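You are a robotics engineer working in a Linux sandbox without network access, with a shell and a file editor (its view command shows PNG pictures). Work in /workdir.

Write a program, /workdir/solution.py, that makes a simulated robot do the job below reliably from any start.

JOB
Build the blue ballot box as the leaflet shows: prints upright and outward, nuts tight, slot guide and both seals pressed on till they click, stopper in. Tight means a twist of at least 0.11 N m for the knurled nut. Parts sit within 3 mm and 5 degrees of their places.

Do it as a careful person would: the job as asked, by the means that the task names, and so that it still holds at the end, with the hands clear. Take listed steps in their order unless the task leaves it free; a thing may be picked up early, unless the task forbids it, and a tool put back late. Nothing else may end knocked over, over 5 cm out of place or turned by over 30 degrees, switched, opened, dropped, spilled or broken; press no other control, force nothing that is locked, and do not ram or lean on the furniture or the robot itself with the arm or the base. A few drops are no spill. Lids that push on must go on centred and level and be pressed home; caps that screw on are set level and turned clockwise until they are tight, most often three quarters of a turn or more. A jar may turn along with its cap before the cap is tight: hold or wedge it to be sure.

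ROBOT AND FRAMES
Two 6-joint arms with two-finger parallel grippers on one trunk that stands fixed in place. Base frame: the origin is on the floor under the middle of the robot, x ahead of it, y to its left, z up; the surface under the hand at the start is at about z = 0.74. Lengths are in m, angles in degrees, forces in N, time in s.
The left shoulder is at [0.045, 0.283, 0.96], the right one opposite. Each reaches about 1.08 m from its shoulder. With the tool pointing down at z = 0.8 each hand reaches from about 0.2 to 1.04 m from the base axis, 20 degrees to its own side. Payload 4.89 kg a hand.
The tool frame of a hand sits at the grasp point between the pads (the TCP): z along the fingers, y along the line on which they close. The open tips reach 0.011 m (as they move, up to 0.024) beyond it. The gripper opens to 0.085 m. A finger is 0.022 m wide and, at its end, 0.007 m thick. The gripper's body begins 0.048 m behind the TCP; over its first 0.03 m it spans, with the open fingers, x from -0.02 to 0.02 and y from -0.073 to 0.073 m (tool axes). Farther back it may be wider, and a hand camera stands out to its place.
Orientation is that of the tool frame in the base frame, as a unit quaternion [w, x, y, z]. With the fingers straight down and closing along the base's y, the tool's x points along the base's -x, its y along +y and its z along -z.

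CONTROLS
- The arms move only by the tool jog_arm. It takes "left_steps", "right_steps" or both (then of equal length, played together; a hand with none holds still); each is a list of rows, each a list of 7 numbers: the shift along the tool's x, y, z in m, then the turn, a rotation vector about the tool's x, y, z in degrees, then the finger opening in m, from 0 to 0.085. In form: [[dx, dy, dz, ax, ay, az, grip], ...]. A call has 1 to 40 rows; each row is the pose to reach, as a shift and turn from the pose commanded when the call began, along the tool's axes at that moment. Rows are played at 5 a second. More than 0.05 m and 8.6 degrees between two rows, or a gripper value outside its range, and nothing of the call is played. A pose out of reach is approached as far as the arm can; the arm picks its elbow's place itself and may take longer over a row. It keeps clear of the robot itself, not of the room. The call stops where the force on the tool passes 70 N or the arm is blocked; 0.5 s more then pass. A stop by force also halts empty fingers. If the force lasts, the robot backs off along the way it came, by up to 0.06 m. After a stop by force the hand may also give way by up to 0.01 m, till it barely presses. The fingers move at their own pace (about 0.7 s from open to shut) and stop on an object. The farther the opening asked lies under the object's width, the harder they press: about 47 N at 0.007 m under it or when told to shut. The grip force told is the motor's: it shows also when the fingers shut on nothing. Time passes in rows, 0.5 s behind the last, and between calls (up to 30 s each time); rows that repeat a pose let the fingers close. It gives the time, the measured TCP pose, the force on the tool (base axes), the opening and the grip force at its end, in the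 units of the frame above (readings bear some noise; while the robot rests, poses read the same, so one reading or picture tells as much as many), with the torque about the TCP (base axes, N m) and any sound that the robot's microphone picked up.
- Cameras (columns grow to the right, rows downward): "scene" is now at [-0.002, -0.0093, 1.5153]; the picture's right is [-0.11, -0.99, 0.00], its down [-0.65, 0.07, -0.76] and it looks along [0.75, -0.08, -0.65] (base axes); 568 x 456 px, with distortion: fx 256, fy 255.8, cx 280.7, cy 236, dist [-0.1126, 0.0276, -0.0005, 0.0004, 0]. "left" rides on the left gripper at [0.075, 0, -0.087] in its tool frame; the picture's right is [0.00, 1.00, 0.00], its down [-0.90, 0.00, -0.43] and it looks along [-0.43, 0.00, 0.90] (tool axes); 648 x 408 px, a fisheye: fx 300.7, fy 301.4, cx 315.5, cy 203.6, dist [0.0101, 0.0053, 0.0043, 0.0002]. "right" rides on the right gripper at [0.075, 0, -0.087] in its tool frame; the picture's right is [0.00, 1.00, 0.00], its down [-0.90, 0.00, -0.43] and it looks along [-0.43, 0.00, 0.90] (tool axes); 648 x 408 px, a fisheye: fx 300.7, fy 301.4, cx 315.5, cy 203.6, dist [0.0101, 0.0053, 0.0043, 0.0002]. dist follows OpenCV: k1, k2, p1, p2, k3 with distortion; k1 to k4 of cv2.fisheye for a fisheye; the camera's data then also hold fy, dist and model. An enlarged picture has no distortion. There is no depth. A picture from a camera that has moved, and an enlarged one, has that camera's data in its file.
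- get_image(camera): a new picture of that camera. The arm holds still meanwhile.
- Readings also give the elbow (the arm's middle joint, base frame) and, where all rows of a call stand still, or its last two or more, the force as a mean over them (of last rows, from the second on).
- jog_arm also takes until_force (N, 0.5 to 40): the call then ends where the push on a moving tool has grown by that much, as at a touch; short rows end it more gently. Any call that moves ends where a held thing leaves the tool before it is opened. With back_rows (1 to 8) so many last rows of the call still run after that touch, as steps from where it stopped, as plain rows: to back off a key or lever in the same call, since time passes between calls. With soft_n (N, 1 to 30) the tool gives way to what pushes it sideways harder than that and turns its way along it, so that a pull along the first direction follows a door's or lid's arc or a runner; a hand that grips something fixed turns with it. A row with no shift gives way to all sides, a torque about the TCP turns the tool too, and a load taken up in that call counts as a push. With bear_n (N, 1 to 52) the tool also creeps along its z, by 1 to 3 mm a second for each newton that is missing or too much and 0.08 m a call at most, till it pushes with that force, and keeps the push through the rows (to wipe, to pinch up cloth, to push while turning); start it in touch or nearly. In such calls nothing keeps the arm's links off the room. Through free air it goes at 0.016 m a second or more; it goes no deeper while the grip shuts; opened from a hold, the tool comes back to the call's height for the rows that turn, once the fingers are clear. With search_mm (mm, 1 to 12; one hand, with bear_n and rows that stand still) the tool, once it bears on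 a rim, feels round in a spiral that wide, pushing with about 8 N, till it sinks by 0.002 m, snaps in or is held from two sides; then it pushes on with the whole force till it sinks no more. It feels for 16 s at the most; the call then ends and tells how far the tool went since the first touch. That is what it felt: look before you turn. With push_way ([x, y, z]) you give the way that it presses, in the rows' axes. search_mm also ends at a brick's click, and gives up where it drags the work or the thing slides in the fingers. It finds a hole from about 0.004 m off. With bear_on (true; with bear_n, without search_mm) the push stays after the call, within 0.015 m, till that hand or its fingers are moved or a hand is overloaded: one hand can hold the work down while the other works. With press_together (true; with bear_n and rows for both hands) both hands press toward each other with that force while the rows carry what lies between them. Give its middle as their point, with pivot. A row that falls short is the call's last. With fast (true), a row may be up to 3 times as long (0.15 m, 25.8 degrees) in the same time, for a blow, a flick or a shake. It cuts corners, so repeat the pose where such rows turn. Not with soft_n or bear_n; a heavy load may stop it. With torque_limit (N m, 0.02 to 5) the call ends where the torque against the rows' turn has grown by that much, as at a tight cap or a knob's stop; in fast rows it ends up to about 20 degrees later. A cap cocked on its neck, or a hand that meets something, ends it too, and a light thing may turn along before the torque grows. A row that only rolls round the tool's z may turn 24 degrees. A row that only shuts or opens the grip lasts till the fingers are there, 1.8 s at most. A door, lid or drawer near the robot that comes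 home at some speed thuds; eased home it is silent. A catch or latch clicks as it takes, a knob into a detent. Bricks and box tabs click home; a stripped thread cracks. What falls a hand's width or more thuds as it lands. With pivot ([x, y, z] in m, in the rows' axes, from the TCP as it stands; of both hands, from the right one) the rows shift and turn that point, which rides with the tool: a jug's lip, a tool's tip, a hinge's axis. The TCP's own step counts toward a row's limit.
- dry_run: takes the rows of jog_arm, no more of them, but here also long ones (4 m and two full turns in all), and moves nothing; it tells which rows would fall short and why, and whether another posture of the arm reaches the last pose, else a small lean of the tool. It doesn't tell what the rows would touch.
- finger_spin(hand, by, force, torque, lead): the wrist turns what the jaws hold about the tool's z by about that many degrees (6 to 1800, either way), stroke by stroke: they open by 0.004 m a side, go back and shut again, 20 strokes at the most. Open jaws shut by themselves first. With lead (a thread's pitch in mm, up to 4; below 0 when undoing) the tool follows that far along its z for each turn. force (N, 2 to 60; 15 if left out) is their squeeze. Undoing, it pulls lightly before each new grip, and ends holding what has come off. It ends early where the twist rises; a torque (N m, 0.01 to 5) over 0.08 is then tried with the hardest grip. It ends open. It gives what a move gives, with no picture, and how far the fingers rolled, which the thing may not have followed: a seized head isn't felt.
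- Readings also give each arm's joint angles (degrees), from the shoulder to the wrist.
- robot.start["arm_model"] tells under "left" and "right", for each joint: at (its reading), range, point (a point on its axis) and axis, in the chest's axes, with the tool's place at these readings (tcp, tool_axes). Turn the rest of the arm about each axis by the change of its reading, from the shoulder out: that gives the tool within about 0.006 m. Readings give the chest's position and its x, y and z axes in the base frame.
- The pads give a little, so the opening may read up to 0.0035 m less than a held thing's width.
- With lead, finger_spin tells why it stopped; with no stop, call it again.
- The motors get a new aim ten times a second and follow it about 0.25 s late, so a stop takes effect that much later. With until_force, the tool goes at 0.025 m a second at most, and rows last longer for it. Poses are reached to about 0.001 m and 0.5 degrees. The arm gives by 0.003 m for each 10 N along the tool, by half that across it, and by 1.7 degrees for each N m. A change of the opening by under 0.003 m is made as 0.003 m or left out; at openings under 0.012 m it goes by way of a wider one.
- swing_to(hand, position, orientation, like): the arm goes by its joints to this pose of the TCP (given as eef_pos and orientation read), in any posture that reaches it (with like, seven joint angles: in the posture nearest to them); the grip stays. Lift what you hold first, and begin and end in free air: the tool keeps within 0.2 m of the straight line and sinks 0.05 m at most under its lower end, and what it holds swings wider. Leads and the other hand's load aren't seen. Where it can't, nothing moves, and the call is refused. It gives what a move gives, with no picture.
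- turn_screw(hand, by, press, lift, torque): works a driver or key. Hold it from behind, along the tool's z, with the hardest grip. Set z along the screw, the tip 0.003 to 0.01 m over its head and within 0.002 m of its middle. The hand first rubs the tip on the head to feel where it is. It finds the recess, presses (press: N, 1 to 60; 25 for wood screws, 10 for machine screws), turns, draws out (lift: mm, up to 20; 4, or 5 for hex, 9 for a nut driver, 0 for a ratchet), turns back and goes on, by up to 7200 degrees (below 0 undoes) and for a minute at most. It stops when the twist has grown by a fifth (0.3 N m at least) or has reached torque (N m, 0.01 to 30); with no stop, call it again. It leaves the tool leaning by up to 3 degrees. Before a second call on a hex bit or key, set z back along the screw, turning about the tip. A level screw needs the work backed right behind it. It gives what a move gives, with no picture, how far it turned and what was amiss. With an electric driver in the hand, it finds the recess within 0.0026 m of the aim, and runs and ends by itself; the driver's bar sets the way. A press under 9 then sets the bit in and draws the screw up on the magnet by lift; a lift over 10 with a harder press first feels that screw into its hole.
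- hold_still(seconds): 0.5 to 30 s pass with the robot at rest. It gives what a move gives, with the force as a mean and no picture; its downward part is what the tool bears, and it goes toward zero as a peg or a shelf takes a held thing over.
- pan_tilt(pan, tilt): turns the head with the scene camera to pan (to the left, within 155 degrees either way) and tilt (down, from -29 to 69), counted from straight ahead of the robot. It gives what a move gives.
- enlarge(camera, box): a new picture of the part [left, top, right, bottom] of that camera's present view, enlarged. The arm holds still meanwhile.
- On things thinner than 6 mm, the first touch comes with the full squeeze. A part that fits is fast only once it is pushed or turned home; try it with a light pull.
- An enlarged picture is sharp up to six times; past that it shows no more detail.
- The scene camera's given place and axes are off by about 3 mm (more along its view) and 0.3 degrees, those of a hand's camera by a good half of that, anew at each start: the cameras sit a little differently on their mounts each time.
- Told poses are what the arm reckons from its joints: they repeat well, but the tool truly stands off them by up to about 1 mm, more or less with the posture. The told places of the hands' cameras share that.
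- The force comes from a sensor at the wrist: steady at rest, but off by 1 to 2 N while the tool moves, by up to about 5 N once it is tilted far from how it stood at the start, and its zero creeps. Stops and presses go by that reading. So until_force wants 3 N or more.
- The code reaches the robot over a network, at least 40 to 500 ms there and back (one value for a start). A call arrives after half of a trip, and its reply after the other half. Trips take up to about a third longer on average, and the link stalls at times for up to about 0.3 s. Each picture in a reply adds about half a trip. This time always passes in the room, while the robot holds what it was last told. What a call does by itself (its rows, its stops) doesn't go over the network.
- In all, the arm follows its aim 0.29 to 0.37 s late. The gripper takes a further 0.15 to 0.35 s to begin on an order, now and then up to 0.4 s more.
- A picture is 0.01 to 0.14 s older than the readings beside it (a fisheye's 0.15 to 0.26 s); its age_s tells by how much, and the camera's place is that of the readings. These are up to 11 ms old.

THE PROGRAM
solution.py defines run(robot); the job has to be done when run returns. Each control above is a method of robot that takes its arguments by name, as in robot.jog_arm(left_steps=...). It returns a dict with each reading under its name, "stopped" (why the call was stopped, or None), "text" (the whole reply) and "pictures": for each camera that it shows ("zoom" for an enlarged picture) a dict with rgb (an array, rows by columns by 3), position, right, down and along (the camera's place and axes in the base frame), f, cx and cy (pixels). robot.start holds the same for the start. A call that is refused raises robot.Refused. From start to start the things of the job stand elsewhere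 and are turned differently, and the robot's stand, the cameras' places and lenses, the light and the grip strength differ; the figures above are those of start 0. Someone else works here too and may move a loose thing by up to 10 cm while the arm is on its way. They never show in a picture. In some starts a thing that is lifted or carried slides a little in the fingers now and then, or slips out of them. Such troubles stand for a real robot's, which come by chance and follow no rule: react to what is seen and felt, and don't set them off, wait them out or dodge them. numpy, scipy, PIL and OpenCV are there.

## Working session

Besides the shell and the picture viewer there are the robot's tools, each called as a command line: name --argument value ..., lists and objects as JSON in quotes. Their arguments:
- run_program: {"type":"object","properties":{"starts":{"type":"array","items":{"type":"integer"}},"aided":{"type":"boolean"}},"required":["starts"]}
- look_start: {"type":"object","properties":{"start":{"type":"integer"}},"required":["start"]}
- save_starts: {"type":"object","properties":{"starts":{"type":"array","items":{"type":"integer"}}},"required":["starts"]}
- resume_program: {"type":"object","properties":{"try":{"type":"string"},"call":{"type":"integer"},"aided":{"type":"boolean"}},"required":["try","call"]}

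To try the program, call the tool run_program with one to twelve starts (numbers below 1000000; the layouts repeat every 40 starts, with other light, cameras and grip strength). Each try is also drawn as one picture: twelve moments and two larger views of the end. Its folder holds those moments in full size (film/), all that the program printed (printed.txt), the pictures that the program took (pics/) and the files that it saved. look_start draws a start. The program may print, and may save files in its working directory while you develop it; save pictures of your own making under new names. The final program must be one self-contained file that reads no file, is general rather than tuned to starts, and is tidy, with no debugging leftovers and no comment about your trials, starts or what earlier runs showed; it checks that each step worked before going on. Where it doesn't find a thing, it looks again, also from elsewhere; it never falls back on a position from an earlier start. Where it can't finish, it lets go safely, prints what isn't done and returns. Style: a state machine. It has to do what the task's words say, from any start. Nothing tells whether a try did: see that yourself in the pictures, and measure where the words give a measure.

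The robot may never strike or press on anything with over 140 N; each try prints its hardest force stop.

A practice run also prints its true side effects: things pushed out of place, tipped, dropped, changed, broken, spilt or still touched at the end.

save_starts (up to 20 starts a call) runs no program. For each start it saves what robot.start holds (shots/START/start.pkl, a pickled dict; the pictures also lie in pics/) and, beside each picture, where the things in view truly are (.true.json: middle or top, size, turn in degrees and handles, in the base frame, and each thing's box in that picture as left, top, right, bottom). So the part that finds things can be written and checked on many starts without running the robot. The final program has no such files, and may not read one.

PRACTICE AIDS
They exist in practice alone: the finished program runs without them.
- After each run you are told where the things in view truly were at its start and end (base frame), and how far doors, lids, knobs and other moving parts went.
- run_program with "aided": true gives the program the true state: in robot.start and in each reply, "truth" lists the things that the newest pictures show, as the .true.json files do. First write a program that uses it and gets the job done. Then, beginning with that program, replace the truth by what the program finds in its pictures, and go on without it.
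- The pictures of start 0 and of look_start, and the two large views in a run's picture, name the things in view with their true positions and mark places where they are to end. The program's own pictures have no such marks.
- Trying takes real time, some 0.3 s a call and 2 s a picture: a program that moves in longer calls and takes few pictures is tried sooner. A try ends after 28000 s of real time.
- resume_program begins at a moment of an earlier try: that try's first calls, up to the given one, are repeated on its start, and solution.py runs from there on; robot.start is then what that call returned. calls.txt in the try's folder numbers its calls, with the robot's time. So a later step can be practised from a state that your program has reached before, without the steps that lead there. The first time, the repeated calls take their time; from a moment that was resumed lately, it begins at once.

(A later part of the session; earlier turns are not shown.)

View /tmp/m.png

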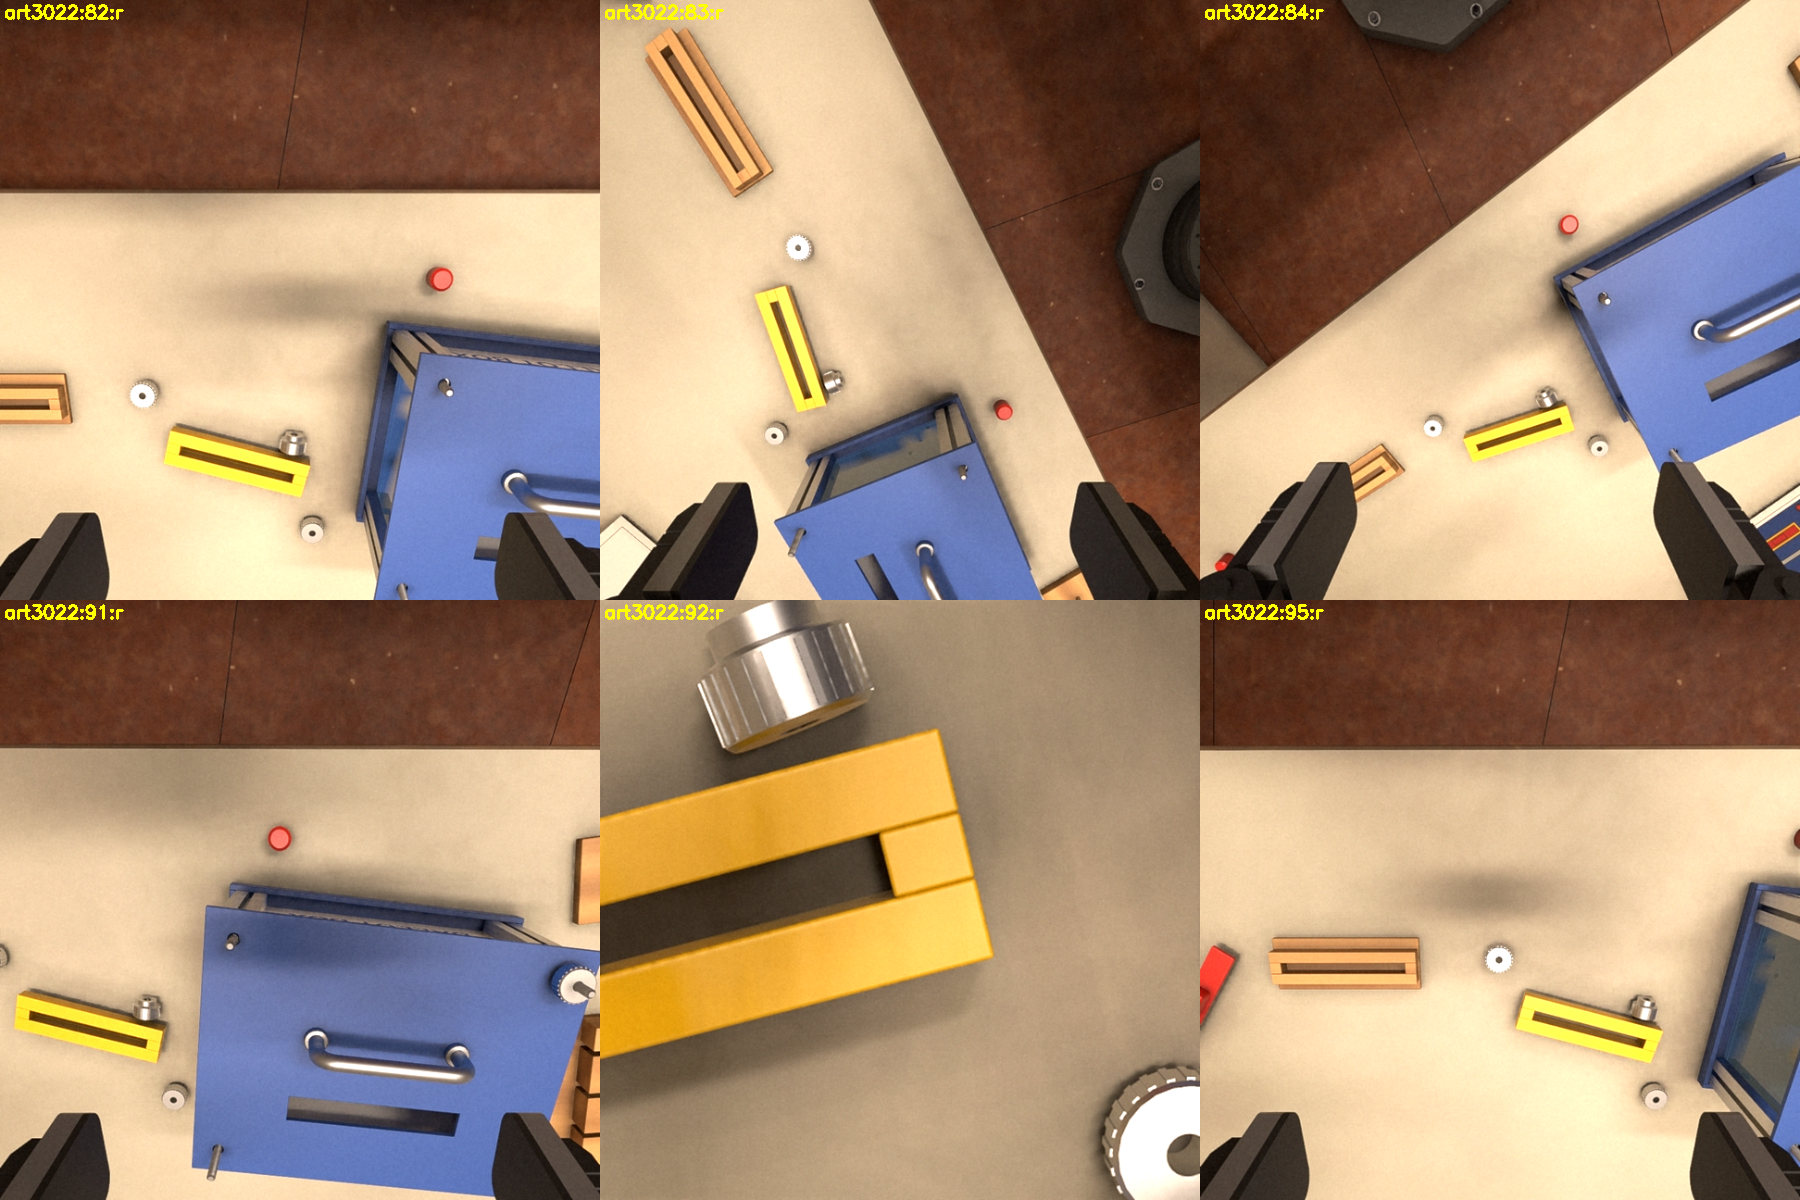

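```bash
cd /workdir; ls; ls dev; wc -l dev/p*.py; cat dev/build.sh
```

```text
bak
dev
pics
runs
shots
solution.py
start0
tmp
build.sh
closeset.py
debug.py
debug_old.py
dr.py
drops.py
e1.py
e10.py
e11.py
e12.py
e2.py
e3.py
e4.py
e5.py
e6.py
e7.py
e8.py
e9.py
ef.sh
evalfall.py
exp_drop.py
fake.py
fakeall.sh
fakedrop.py
fd.sh
fs.py
kin.py
layouts.py
lf.py
lib0.py
lv.py
meas.py
mont.py
p1_geom.py
p2_shapes.py
p3_vision.py
p4_find.py
p5_arm.py
p6_bench.py
p7_plan.py
p8_skills.py
p9_job.py
probes.py
ps.py
refit.py
resume.sh
shifts.py
showdrops.py
sub.py
tools.py
tr.sh
tx.py
vv.py
want1.py
want2.py
why.py
   221 dev/p1_geom.py
    81 dev/p2_shapes.py
   242 dev/p3_vision.py
   245 dev/p4_find.py
   261 dev/p5_arm.py
   327 dev/p6_bench.py
   225 dev/p7_plan.py
   587 dev/p8_skills.py
   140 dev/p9_job.py
    10 dev/probes.py
    12 dev/ps.py
  2351 total
#!/bin/sh
# usage: build.sh [extra files]
cd /workdir && cat dev/p[0-9]_*.py "$@" > solution.py && python3 -c "import ast;ast.parse(open('solution.py').read())"
```

```bash
cd /workdir; cat dev/p8_skills.py
```

```text
# ---------------------------------------------------------------- looking

SPOTS = [(0.72, 0.22), (0.93, 0.22), (0.93, 0.04), (0.72, 0.04),
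         (0.72, -0.62), (0.93, -0.62), (0.93, -0.38), (0.72, -0.38), (0.72, -0.15), (0.93, -0.15)]
HELD = np.array([1.2 * MM, 0.4 * MM, 1.2 * MM, 0.4, 1.3, 0.4])
IN_PLANE = np.array([1, 0, 1, 0, 1, 0])
PADS = at(z=0.014)
SUSPICIOUS, CONVINCING = 0.15, 0.22


def fit_near(view, shape, pose, spreads, screens):
    """The shape's pose within these spreads, or None; the farther off a pose is, the better it has to fit."""
    best, best_share = refine([view], shape, pose, spreads[0], screens, 4.0)
    for spread, enough, lead in zip(spreads, (0.95, 0.85, 0.6), (0.02, 0.08, 0.08)):
        if best_share < enough:
            seen, share = locate([view], shape, pose, spread, screens)
            if share > best_share + lead:
                best, best_share = seen, share
    return best if best_share > 0.48 else None


class Crew:
    """Both arms at the bench: moving about and looking at things."""

    def __init__(self, robot):
        self.robot = robot
        self.right, self.left = Arm(robot, "right"), Arm(robot, "left")
        self.bench = Bench()

    def other(self, arm):
        return self.left if arm is self.right else self.right

    def obstacles(self, arm, *without, berth=BERTH):
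        other = self.other(arm)
        return np.vstack([self.bench.boxes(arm.load, other.load, *without), other.space(other.pose, berth)])

    def go(self, arm, goal):
        stops = arm.route(goal, self.obstacles(arm)) or arm.route(goal, self.obstacles(arm, berth=0.0))
        if not stops:
            raise Trouble(f"the {arm.name} hand has no free way")
        arm.travel(stops)

    def park(self, arm, wide=False):
        goal = at(0.45 - 0.13 * wide, (0.5 + 0.15 * wide) * arm.side, 1.05) @ DOWN
        if apart(arm.pose, goal) > 0.01:
            self.go(arm, goal)

    def view(self, arm, points):
        view, other = arm.view(points), self.other(arm)
        view.screens.append((hand_shape(other.gap), other.pose))
        return view

    def scan(self, spots, yaw=0.0):
        """A view of the table round each of these spots."""
        views = []
        for x, y in spots:
            arm, point = self.left if y > 0 else self.right, np.array([x, y, TABLE])
            self.park(self.other(arm))
            self.go(arm, arm.within_reach(arm.sighting(point, 0.42, yaw * arm.side, 60 * (x - 0.8))))
            if arm.trust < 0.85 and arm.gap > WIDE - 3 * MM:
                arm.calibrate()
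            views.append(self.view(arm, point + np.array([(0.15 * i, 0.17 * j, 0) for i, j in SIGNS])))
        return views

    def search(self, kind):
        """Looks all over for the base, the plate or the rack, the second time from the side."""
        for yaw in (0, -35):
            if not self.bench.all(kind):
                self.bench.survey(self.scan([(x + 0.001 * yaw, y + 0.002 * yaw) for x, y in SPOTS], yaw))
        if not self.bench.all(kind):
            raise Hopeless(f"no {kind} is to be seen")

    def close_looks(self, corners):
        """Views of the space within these corners from near by, from above and from two sides."""
        middle, screens = corners.mean(0), self.bench.screens()
        arm = self.left if middle[1] > 0 else self.right
        near = 0.17 + 0.7 * np.ptp(corners, axis=0).max()
        self.park(self.other(arm))
        arm.grip, obstacles, options, views = WIDE, self.obstacles(arm), [], []
        for extra, yaw, tilt in itertools.product((0, 0.08), range(-120, 121, 30), (-12, 10, 30)):
            T = arm.sighting(middle, near + extra, yaw, tilt)
            eye = (T @ arm.mount)[:3, 3]
            cost = 0.3 * arm.strain([T], WIDE, obstacles) + 3 * extra
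            if cost < 0.6:
                options.append((T, unit(eye - middle), cost + hidden(middle + 0.4 * (corners - middle), eye, screens).mean() * 2))
        while options and len(views) < 3:
            def worth(option):
                novelty = min((norm(option[1] - unit(view.eye - middle)) for view in views), default=option[1][2] ** 2)
                return novelty - option[2]
            self.go(arm, max(options, key=worth)[0])
            views.append(self.view(arm, corners))
        return views

    def inspect(self, kind, pose, hints=()):
        """Finds out from near by how such a thing lies that seems to be about there; gives it, or None."""
        shape = SHAPES[kind]
        views = self.close_looks(apply(pose, shape.corners + np.sign(shape.corners - shape.middle) * 8 * MM))
        pose, weight = self.bench.find_fallen(kind, views, [pose, *hints]) if views else (None, 0.0)
        return self.bench.add(kind, pose) if weight > CONVINCING else None

    def hunt(self, kind, near, hints=()):
        """Finds a part however it lies: round that place first, then all over the table."""
        near = np.maximum(near, [self.bench.edge + 0.08, -1])
        spots = sorted(SPOTS, key=lambda spot: norm(spot - near))
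        looks = [(near, yaw) for yaw in (0, -60, 35)] + [(spot, yaw) for yaw in (0, -50) for spot in spots]
        mirages = []
        for spot, yaw in looks:
            self.left.grip = self.right.grip = WIDE
            views = self.scan([spot], yaw)
            for _ in range(2):
                pose, weight = self.bench.find_fallen(kind, views, hints, mirages)
                if weight < SUSPICIOUS:
                    break
                if thing := self.inspect(kind, pose, [T for T in hints if apart(T, pose) < 0.05]):
                    return thing
                mirages.append(pose)
        raise Hopeless(f"no {kind} is to be seen")

    def look_again(self, thing):
        """Makes sure of how a part lies."""
        self.bench.things.remove(thing)
        return self.inspect(thing.kind, thing.pose) or self.hunt(thing.kind, thing.pose[:2, 3])

    def back_in_slot(self, panel):
        """Looks whether a lost panel has dropped into a slot of the rack or of the box, and tells if so."""
        for carrier in {carrier for pose, carrier in panel.haunts if pose[2, 3] < TABLE + 0.02 and lean_of(pose) < ASKEW}:
            slots = [pose for pose, each in panel.haunts if each is carrier]
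            views = self.close_looks(np.vstack([apply(pose, panel.shape.corners) for pose in slots]))
            if (pose := in_slot(panel.kind, views, slots, self.bench.screens())) is not None:
                return bool(self.bench.add(panel.kind, pose, carrier))
        return False

    def follow(self, carrier):
        """Looks whether a carrier has been moved with all that is on it, and tells if so."""
        return self.bench.find_moved(carrier, self.scan([carrier.pose[:2, 3]])[0])

    def find_again(self, thing):
        """Finds a thing that wasn't at its place: moved along with its carrier, fallen back, or elsewhere."""
        root = self.bench.root(thing)
        if self.bench.with_riders(root)[1:] and (self.follow(root) or self.bench.with_riders(thing)[1:]):
            return
        self.bench.things.remove(thing)
        if thing.kind in ("base", "rack"):
            return self.search(thing.kind)
        thing.haunts = thing.haunts or self.bench.haunts(thing)
        if thing.kind in PANELS:
            return self.back_in_slot(thing) or self.hunt(thing.kind, thing.pose[:2, 3], [thing.pose])
        found = self.hunt(thing.kind, thing.pose[:2, 3], [pose for pose, _ in thing.haunts])
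        for pose, carrier in thing.haunts:
            if apart(pose, found.pose) < 5 * MM and lean_of(found.pose) < ASKEW and not thing.fitted:
                found.carrier = carrier
        self.bench.fence()

    def measure(self, arm, thing):
        """The thing's pose in a new picture; None if it isn't about where it was."""
        view = self.view(arm, apply(thing.pose, thing.shape.corners))
        return fit_near(view, thing.shape, thing.pose, [thing.spread(), thing.spread(4)], self.bench.screens(thing))

    def update(self, arm, thing):
        """Measures a thing anew, and makes sure that the plan for it still holds."""
        before, pose = thing.pose, self.measure(arm, thing)
        if pose is None:
            raise Trouble(f"the {thing.kind} isn't where it was", thing)
        flat = thing.kind in SUPPORTS and lean_of(before) < 1.5
        self.bench.move(thing, levelled(pose, before[2, 3]) if flat else pose)
        if apart(before, pose) > 8 * MM:
            raise Trouble(f"the {thing.kind} has been moved")

    def look_over(self, thing):
        """Measures the base or the plate on it from above, with the right hand empty."""
        arm = self.right
        self.go(arm, arm.within_reach(arm.sighting(thing.pose[:3, 3] * [1, 1, 0] + UP * (TABLE + 0.12), 0.26, 10, 0)))
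        self.update(arm, thing)

    def measure_load(self, arm, view, free=1.0):
        """Finds how the load lies in the fingers; free weights the ways in which it may have shifted."""
        thing, pads = arm.load, arm.pose @ PADS
        slip = IN_PLANE + [0, 0, 0, 2 * (thing.kind == "top"), 0, 0]
        spreads = [HELD * np.maximum(free * (1 + scale * slip), 0.01) for scale in (0, 2, 6)]
        seen = fit_near(view, thing.shape.moved(inv(PADS) @ arm.hold), pads, spreads, self.bench.screens(thing))
        if seen is None:
            raise Trouble(f"the {thing.kind} can't be made out in the fingers", thing)
        arm.hold = inv(arm.pose) @ seen @ inv(PADS) @ arm.hold
        thing.pose = arm.pose @ arm.hold

    def own_look(self, arm):
        """Measures the load with its hand's camera, which sees a panel only edge on."""
        view = self.view(arm, apply(arm.load.pose, arm.load.shape.corners))
        self.measure_load(arm, view, 1 - IN_PLANE if arm.load.kind in PANELS else 1.0)

    def side_look(self, drop):
        """Measures the right hand's panel against the base with the left camera, from clear of its way down."""
        left, right, base = self.left, self.right, self.bench.one("base")
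        panel = right.load
        obstacles = np.vstack([self.obstacles(left), right.space(at(z=-drop) @ right.pose)])
        poses = [left.sighting(panel.pose[:3, 3], distance, yaw, 45) for distance in (0.33, 0.4) for yaw in range(-110, 1, 10)]
        costs = [left.strain([T], left.gap, obstacles) - 30 * clearance(left.links(T), obstacles)
                 - 3 * abs(T[:3, 2] @ panel.pose[:3, 1]) for T in poses]
        if np.isinf(min(costs)):
            raise Trouble("the left hand can't get a look at the panel")
        self.go(left, poses[np.argmin(costs)])
        view = self.view(left, np.vstack([apply(thing.pose, thing.shape.corners) for thing in (panel, base)]))
        frame = [base] + self.bench.all("post")
        seen = fit_near(view, joined(frame), base.pose, [RESTING * [0.5, 0.5, 1.7, 0.7, 0.7, 0.15]], self.bench.screens(*frame))
        if seen is not None:
            view.camera = base.pose @ inv(seen) @ view.camera
        self.measure_load(right, view, IN_PLANE)

    def rod_shift(self, arm, seat):
        """How far the seat's rod stands from where the plate puts it."""
        base = self.bench.one("base")
        shaft = Shape([rod(seat.corner, FLOOR + POST_HIGH + PLATE)])
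        view = self.view(arm, apply(base.pose, shaft.corners))
        seen = fit_near(view, shaft, base.pose, [[0.7 * MM, 0.7 * MM, 0.2 * MM, 0.01, 0.01, 0.01]], self.bench.screens(base))
        return np.eye(4) if seen is None else at(*(seen - base.pose)[:2, 3])

    def confirm(self, arm, thing):
        """Sees that a part sits in its place, looking a second time from farther off if need be."""
        for yaw in (None, 20, -30):
            if yaw:
                self.go(arm, arm.within_reach(arm.sighting(apply(thing.pose, thing.shape.middle), 0.26, yaw, 15)))
            pose = self.measure(arm, thing)
            if pose is not None and apart(pose, thing.pose) < 3 * MM and lean_of(pose) < 4:
                return pose
        raise Trouble(f"the {thing.kind} doesn't sit in its place", thing)


def tick_height(view, panel):
    """How far over the panel's middle the print's red tick shows, which is in its upper half; 0 if it doesn't show."""
    x, z = np.meshgrid(np.arange(-30, 31) * MM, np.arange(5, 105) * MM)
    red = sample(np.float32(tinted(view, "red")[0]), view.project(apply(panel.pose, np.dstack([x, 0 * x, z])))) > 0.5
    return z[red].mean() - panel.shape.middle[2] if red.sum() > 40 else 0.0


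# ---------------------------------------------------------------- handling

PROBES = [(0, 0), (1.2, 0), (-1.2, 0), (0, 1.3), (0, -1.3), (1.2, 1.3), (-1.2, -1.3), (1.2, -1.3), (-1.2, 1.3)]
FLIP = site(z=PANEL_HIGH) @ rx(180)
NUT_PITCH, STROKE, TIGHT = 0.8 * MM, 320, 0.16


class Builder(Crew):
    """The hands' skills; each raises Trouble where it finds that it didn't work."""

    def stand_by(self, arm, thing, grip):
        """Brings the open fingers near a thing and measures it from there."""
        arm.grip = grip.width + grip.spare
        self.go(arm, thing.pose @ grip.pose @ at(z=-STAND_OFF))
        self.update(arm, thing)

    def pinch(self, arm, thing, grip):
        """Moves in and shuts the fingers; at the base's low rim their tips go right down to its floor."""
        T = thing.pose @ grip.pose @ at(z=2 * MM * (thing.kind == "base"))
        near = T @ at(z=-0.025)
        arm.play(arm.line(arm.aim, near, 0.015) + arm.line(near, T, 0.005) + [T], until_force=6)
        if apart(arm.pose, T) > 4 * MM:
            raise Trouble(f"the fingers met something on the way to the {thing.kind}", thing)
        arm.fingers(0.0)
        thing.width, thing.source, arm.hold = grip.width, thing.pose, inv(arm.pose) @ thing.pose

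    def close_on(self, arm, thing, grip):
        self.pinch(arm, thing, grip)
        if not arm.grips(grip.width):
            raise Trouble(f"the fingers missed the {thing.kind}", thing)
        arm.hold[1, 3] = inv(grip.pose)[1, 3]

    def lift(self, arm, thing, grip):
        self.stand_by(arm, thing, grip)
        self.close_on(arm, thing, grip)
        arm.load, thing.haunts, thing.carrier = thing, self.bench.haunts(thing), None
        arm.shift(at(z=LIFTS[thing.kind]) @ arm.aim, 0.01)

    def pick(self, arm, things, ways):
        """Lifts the first of the things that the hand can carry along one of the ways; tells if there was one."""
        for thing in things:
            obstacles = self.obstacles(arm, thing)
            if choice := best_grip(arm, thing, GRIPS[thing.kind], ways, obstacles, obstacles):
                self.lift(arm, thing, choice[0])
                return True
        return False

    def let_go(self, arm, spare=8 * MM):
        arm.load = None
        arm.fingers(min(WIDE, max(13 * MM, arm.gap + spare)))
        arm.shift(arm.within_reach(arm.aim @ at(z=-STAND_OFF)))

    def slide(self, arm, thing, goal):
        """Pinches a thing that carries others and slides it along the table."""
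        self.park(self.other(arm))
< truncated lines 292-295 >
...thing, grip)
        self.close_on(arm, thing, grip)
        origin = thing.pose @ thing.origin
        arm.play([T @ inv(arm.hold) for T in sliding(thing.pose, goal, 0.005)], until_force=25)
        self.bench.move(thing, levelled(arm.pose @ arm.hold, TABLE))
        thing.origin = inv(thing.pose) @ origin
        self.let_go(arm)
        self.update(arm, thing)
        if apart(thing.pose, goal) > 0.012:
            raise Trouble(f"the {thing.kind} didn't slide all the way")

    def set_down(self, arm, pose, blind=False):
        """Lowers the load to that pose; blind, it is lowered by feel alone and the fingers open wider."""
        thing = arm.load
        self.go(arm, at(z=0.025) @ pose @ inv(arm.hold))
        if not blind:
            self.own_look(arm)
            arm.shift(at(z=6 * MM) @ pose @ inv(arm.hold))
        arm.sink(np.arange(1, 33 if blind else 11) * MM, 4)
        self.let_go(arm, 0.025 if blind else 8 * MM)
        thing.pose, thing.haunts = pose, []

    def put_aside(self, thing, avoid):
        """Sets a part on a free spot of the table, upright or a quarter turn nearer to that."""
        spots, turned_over = free_spots(self.bench, self.right, thing, avoid), lean_of(thing.pose) > 20
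        for arm in (self.right, self.left):
            if choice := spots and righting(arm, thing, spots, self.bench.boxes(thing)):
                break
        else:
            raise Trouble(f"no hand can get at the {thing.kind}", thing)
        self.park(self.other(arm))
        self.lift(arm, thing, choice[0])
        self.set_down(arm, choice[1][-1])
        if turned_over:
            self.look_again(thing)

    def put_away(self, arm, avoid=NOTHING, blind=False):
        """Sets whatever the hand holds on a free spot of the table, or else back where it came from."""
        if thing := arm.load:
            ways = []
            if thing.kind in PANELS:
                ways = placings(thing, free_spots(self.bench, arm, thing, avoid), DOWN @ rx(40) @ arm.hold)
            elif thing.kind != "top":
                attitude = thing.pose if lean_of(thing.pose) > 20 else ry(0)
                ways = placings(thing, free_spots(self.bench, self.right, thing, avoid), attitude)
            way = easiest(arm, ways, self.obstacles(arm))
            self.set_down(arm, way[-1] if way else thing.source, blind)

    def draw_back(self, arm):
        """Frees an empty hand along its fingers, and raises a full one."""
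        if arm.load:
            arm.shift(arm.within_reach(at(z=np.clip(1.0 - arm.pose[2, 3], 0.02, 0.13)) @ arm.pose), 0.01)
        elif clearance(arm.body(arm.pose, arm.gap), self.bench.boxes()) < 0.03:
            self.let_go(arm)

    def tow(self, panel):
        """Drags a fallen panel toward the table's edge with two fingertips pressed on it."""
        small, obstacles = small_parts(self.bench), self.obstacles(self.left, panel)
        way = (towing_way(self.bench, self.left, panel, obstacles, self.bench.boxes(panel))
               or towing_way(self.bench, self.left, panel, obstacles, self.bench.boxes(panel, *small)))
        if not way:
            raise Trouble(f"the {panel.kind} panel is hemmed in", panel)
        lane = np.vstack([panel.shape.boxes(T @ resting(panel.shape, rx(90))) for T in way])
        if thing := next((thing for thing in small if clearance(lane, thing.boxes()) < 3 * MM), None):
            return self.put_aside(thing, np.vstack([lane, FINISHED.boxes(self.bench.one("base").pose)]))
        flat = abs(panel.pose[2, 1]) > 0.995
        gap, high = 0.04 * flat, apply(panel.pose, panel.shape.middle)[2] - TABLE + 2 * MM
        tips = [at(z=high + finger_tip(gap)) @ pointing(yaw) for yaw in range(0, 360, 30)]
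        options = [(arm, [T @ tool for T in way[:count]]) for count in (len(way), 12, 6, 3)[not flat:]
                   for arm in (self.left, self.right) for tool in tips]
        costs = [arm.strain(poses, gap, self.bench.boxes(panel)) - len(poses) for arm, poses in options]
        if np.isinf(min(costs)):
            raise Trouble(f"no hand can get at the {panel.kind} panel", panel)
        arm, poses = options[np.argmin(costs)]
        self.park(self.other(arm), wide=True)
        arm.grip = gap
        self.go(arm, at(z=0.025) @ poses[0])
        arm.sink(np.arange(2, 40, 2) * MM, 4)
        arm.drag(poses, 7)
        arm.shift(at(z=0.05) @ arm.aim)
        panel.pose = at(*(arm.pose - poses[0])[:2, 3]) @ panel.pose
        self.look_again(panel)

    def take_up(self, kind):
        """The left hand takes a panel: a fallen one first, else one from the rack; tells if that stands upright."""
        left = self.left
        for _ in range(8):
            panel = next((panel for panel in self.bench.loose(kind) if not panel.carrier), None)
            if not panel:
                if self.pick(left, self.bench.loose(kind), [[]]):
                    return True
                break
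            self.park(self.right, wide=True)
            obstacles = self.obstacles(left, panel)
            if choice := best_grip(left, panel, edge_grips(panel), [[]], obstacles, obstacles):
                self.stand_by(left, panel, choice[0])
                self.pinch(left, panel, choice[0])
                left.shift(left.within_reach(at(z=0.09) @ left.aim), 0.006)
                left.load, left.hold, panel.haunts = panel, squared(left.hold), []
                left.check_load()
                left.hold = left.hold @ rz(180 * (left.hold[2, 0] < 0))
                left.hold = left.hold @ FLIP if left.hold[2, 2] > 0 else left.hold
                return False
            self.tow(panel)
        raise Trouble(f"the left hand can't get at the {kind} panel")

    def present(self):
        """The left hand holds out its panel, and the right camera measures it; gives the view."""
        left, right = self.left, self.right
        pose = handover_pose(left, right, self.bench.edge, self.bench.boxes(left.load))
        sight = right.sighting(apply(pose, left.load.shape.middle), 0.22, 105 + yaw_of(pose), 45)
        if clearance(right.body(sight, right.gap), left.space(left.pose)) < 0.012:
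            self.park(right, wide=True)
            self.go(left, pose @ inv(left.hold))
        self.go(right, sight)
        self.go(left, pose @ inv(left.hold))
        face = self.view(right, apply(left.load.pose, left.load.shape.corners))
        self.measure_load(left, face)
        tick = tick_height(face, left.load) if left.load.kind == "printed" else MM
        if angle_between(left.load.pose, pose) > 2:
            self.go(left, pose @ inv(left.hold))
        return tick

    def pass_panel(self, kind):
        """The left hand takes a panel and holds it out with its print upright; the right takes it by its top edge."""
        left, right = self.left, self.right
        upright = bool(left.load) or self.take_up(kind)
        panel, grip = left.load, taking_over(kind)
        for _ in range(3):
            tick = self.present()
            if tick > 0 or tick == 0 and upright:
                break
            left.hold, upright = left.hold @ FLIP, tick < 0
        else:
            raise Trouble("the panel's print can't be made out")
        right.grip = 0.02
        self.go(right, panel.pose @ grip.pose @ at(z=-0.04))
        self.measure_load(left, self.view(right, apply(panel.pose, panel.shape.corners)), 2 * (1 - IN_PLANE))
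        self.close_on(right, panel, grip)
        right.load, right.hold = panel, right.hold @ rz(180 * (tick == 0))
        self.let_go(left)
        self.go(left, at(0.6, 0.35, 1.05) @ pointing(-90, 40))

    def align(self, arm, seat):
        """Brings the load over its seat and measures both; gives the pose in which it will sit."""
        host, top = self.bench.one(seat.host), self.bench.one("top")
        poses = seat.poses(self.bench)
        costs = [way_strain(arm, seat.way(T), inv(arm.hold), arm.load.width, self.obstacles(arm)) for T in poses]
        local = inv(host.pose) @ poses[np.argmin(costs)]

        def over():
            return at(z=seat.hover) @ host.pose @ local @ inv(arm.hold)

        arm.load.haunts.append((seat.way(host.pose @ local)[1], None))
        self.go(arm, over())
        if arm.load is not top:
            self.update(arm, top if top.fitted else host)
        for _ in range(3):
            if apart(over(), arm.pose) > 3 * MM or angle_between(over(), arm.pose) > 1.5:
                arm.shift(over())
            self.own_look(arm)
            if seat.kind in PANELS:
                self.side_look(seat.hover)
            if apart(over(), arm.pose) < 4 * MM and angle_between(over(), arm.pose) < 2:
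                break
        return (np.eye(4) if seat.corner is None else self.rod_shift(arm, seat)) @ host.pose @ local

    def settle(self, arm, pose):
        """Moves the load's foot to that pose, making up for how the arm misses its aim."""
        aim = pose @ inv(arm.hold)
        for _ in range(5):
            arm.play(arm.line(arm.aim, aim, 0.005) + [aim])
            miss = (pose - arm.load.pose)[:3, 3]
            if norm(miss[:2]) < 0.55 * MM:
                break
            aim = at(*0.7 * miss) @ aim

    def insert(self, arm, seat, pose):
        """Feels the load into its opening, trying round the aim where it catches, and lowers it till it rests."""
        def height():
            return (arm.load.pose - pose)[2, 3]

        for x, y in PROBES:
            self.settle(arm, pose @ site(x, y, 3) @ at(z=seat.entry))
            arm.sink(np.arange(1, 9 + 0.4 * seat.push) * 0.8 * MM, seat.push)
            if height() < seat.entry - 2.6 * MM:
                break
            arm.shift(at(z=4 * MM) @ arm.aim)
        else:
            raise Trouble(f"the {seat.kind} doesn't find its opening", arm.load if seat.kind in ROUND else None)
        for more in (2, 8, 16):
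            near = max(MM, height() - seat.rest - 3 * MM)
            arm.sink([*np.arange(5 * MM, near, 5 * MM), *(near + np.arange(7) * MM)], seat.push + more)
            if height() < seat.rest + min(4 * MM, 0.3 * (seat.entry - seat.rest)):
                return
        raise Trouble(f"the {seat.kind} sticks on its way down")

    def fetch(self, seat):
        """Gets a part for that seat into the right hand."""
        arm = self.right
        if not self.bench.loose(seat.kind):
            self.hunt(seat.kind, np.array(SPOTS[-2]))
        if seat.kind in PANELS:
            return self.pass_panel(seat.kind)
        self.park(self.left)
        if seat.kind == "top":
            self.look_over(self.bench.one("base"))
        for _ in range(5):
            things = sorted(self.bench.loose(seat.kind), key=lambda thing: norm(thing.pose[:3, 3] - arm.shoulder))
            askew = [thing for thing in things if lean_of(thing.pose) > 20 and thing.kind != "top"]
            if not askew and self.pick(arm, things, [seat.way(T) for T in seat.poses(self.bench)]):
                return
            if seat.kind == "top":
                break
            self.put_aside((askew or things)[0], FINISHED.boxes(self.bench.one("base").pose))
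            self.park(self.left)
        raise Trouble(f"the right hand can't get at the {seat.kind}")

    def fit(self, seat):
        """Sets a part in its seat, unless one has dropped into it, and sees that it sits there."""
        arm = self.right
        thing = next((each for each in self.bench.loose(seat.kind) if seat.holds(self.bench, each)), None)
        if arm.load or not thing:
            if not arm.load:
                self.fetch(seat)
            thing, pose = arm.load, self.align(arm, seat)
            self.insert(arm, seat, pose)
            arm.load, thing.pose, thing.haunts = None, at(z=seat.rest) @ pose, []
            self.let_go(arm)
        seen = self.confirm(arm, thing)
        if seat.kind in ("top", "guide", "nut"):
            thing.pose = levelled(seen, thing.pose[2, 3])
        thing.carrier, thing.fitted, thing.haunts, seat.part = self.bench.one(seat.host), True, [], thing

    def screw_down(self, seat):
        """Runs the nut down its rod in long strokes, then tries that it is tight."""
        arm, nut = self.right, seat.part
        plate = seat.poses(self.bench)[0][2, 3]

        def round_nut(back=0.0):
            return arm.tool((nut.pose @ GRIPS["nut"][0].pose)[:3, 3] + back * UP, -UP, arm.twist(arm.aim))

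        arm.grip = 0.028
        self.go(arm, round_nut(0.035))
        arm.play(arm.line(arm.aim, round_nut(), 0.005), until_force=6)
        stopped = False
        for _ in range(16):
            arm.grip = 0.028
            arm.roll(arm.twist(arm.aim) - STROKE / 2)
            pose = self.measure(arm, nut)
            if pose is None:
                raise Trouble("the nut isn't between the fingers", nut)
            nut.pose = levelled(pose, pose[2, 3])
            if stopped and nut.pose[2, 3] < plate + 1.5 * MM:
                break
            if apart(arm.pose, round_nut()) > MM or lean_of(arm.aim @ DOWN) > 0.7:
                arm.shift(round_nut())
            arm.grip = 0.017
            stopped = arm.roll(STROKE, NUT_PITCH * STROKE / 360, torque_limit=TIGHT + 0.04)
        else:
            raise Trouble("the nut doesn't run down")
        arm.roll(90)
        reply = arm.read(self.robot.finger_spin(hand=arm.name, by=360, lead=NUT_PITCH / MM, torque=TIGHT))
        arm.aim = arm.pose
        self.let_go(arm)
        if "rose to the torque" not in reply["text"]:
            raise Trouble("the nut isn't tight")

    def press_home(self, seat):
        """Presses on the part's top with the fingertips, harder each time, till it clicks; the stopper has no catch."""
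        arm, thing = self.right, seat.part
        arm.grip = 0.013 if thing.kind == "guide" else 0.0
        tips = [T @ at(z=thing.shape.high[2]) @ DOWN @ at(z=-finger_tip(arm.grip)) for T in all_round(seat.symmetry, thing.pose)]
        touch = min(tips, key=lambda T: abs(arm.twist(T) - arm.twist(arm.aim)) + 360 * (abs(arm.twist(T)) > 172))
        arm.fingers(arm.grip)
        self.go(arm, at(z=0.025) @ touch)
        arm.sink([*np.arange(5, 21, 5) * MM, *np.arange(21, 31) * MM], 4)
        proud = (arm.pose - touch)[2, 3]
        if abs(proud) > 5 * MM:
            raise Trouble(f"the fingertips missed the {thing.kind}", thing)
        if proud > 1.8 * MM and thing.kind == "guide":
            thing.pose, thing.fitted, seat.part = at(z=proud) @ thing.pose, False, None
            raise Trouble("the guide hangs over its slot")
        for force in (24, 38, 52):
            if not arm.clicked():
                arm.play([arm.aim] * 10, bear_n=force)
                arm.aim = arm.pose
        way = seat.poses(self.bench)[0][2, 3] - thing.pose[2, 3]
        home = (arm.pose - touch)[2, 3] < way + 1.5 * MM if thing.kind == "stopper" else arm.clicked()
        arm.shift(at(z=0.05) @ touch)
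        if not home:
            raise Trouble(f"the {thing.kind} doesn't go home")
        thing.pose = at(z=way) @ thing.pose
```

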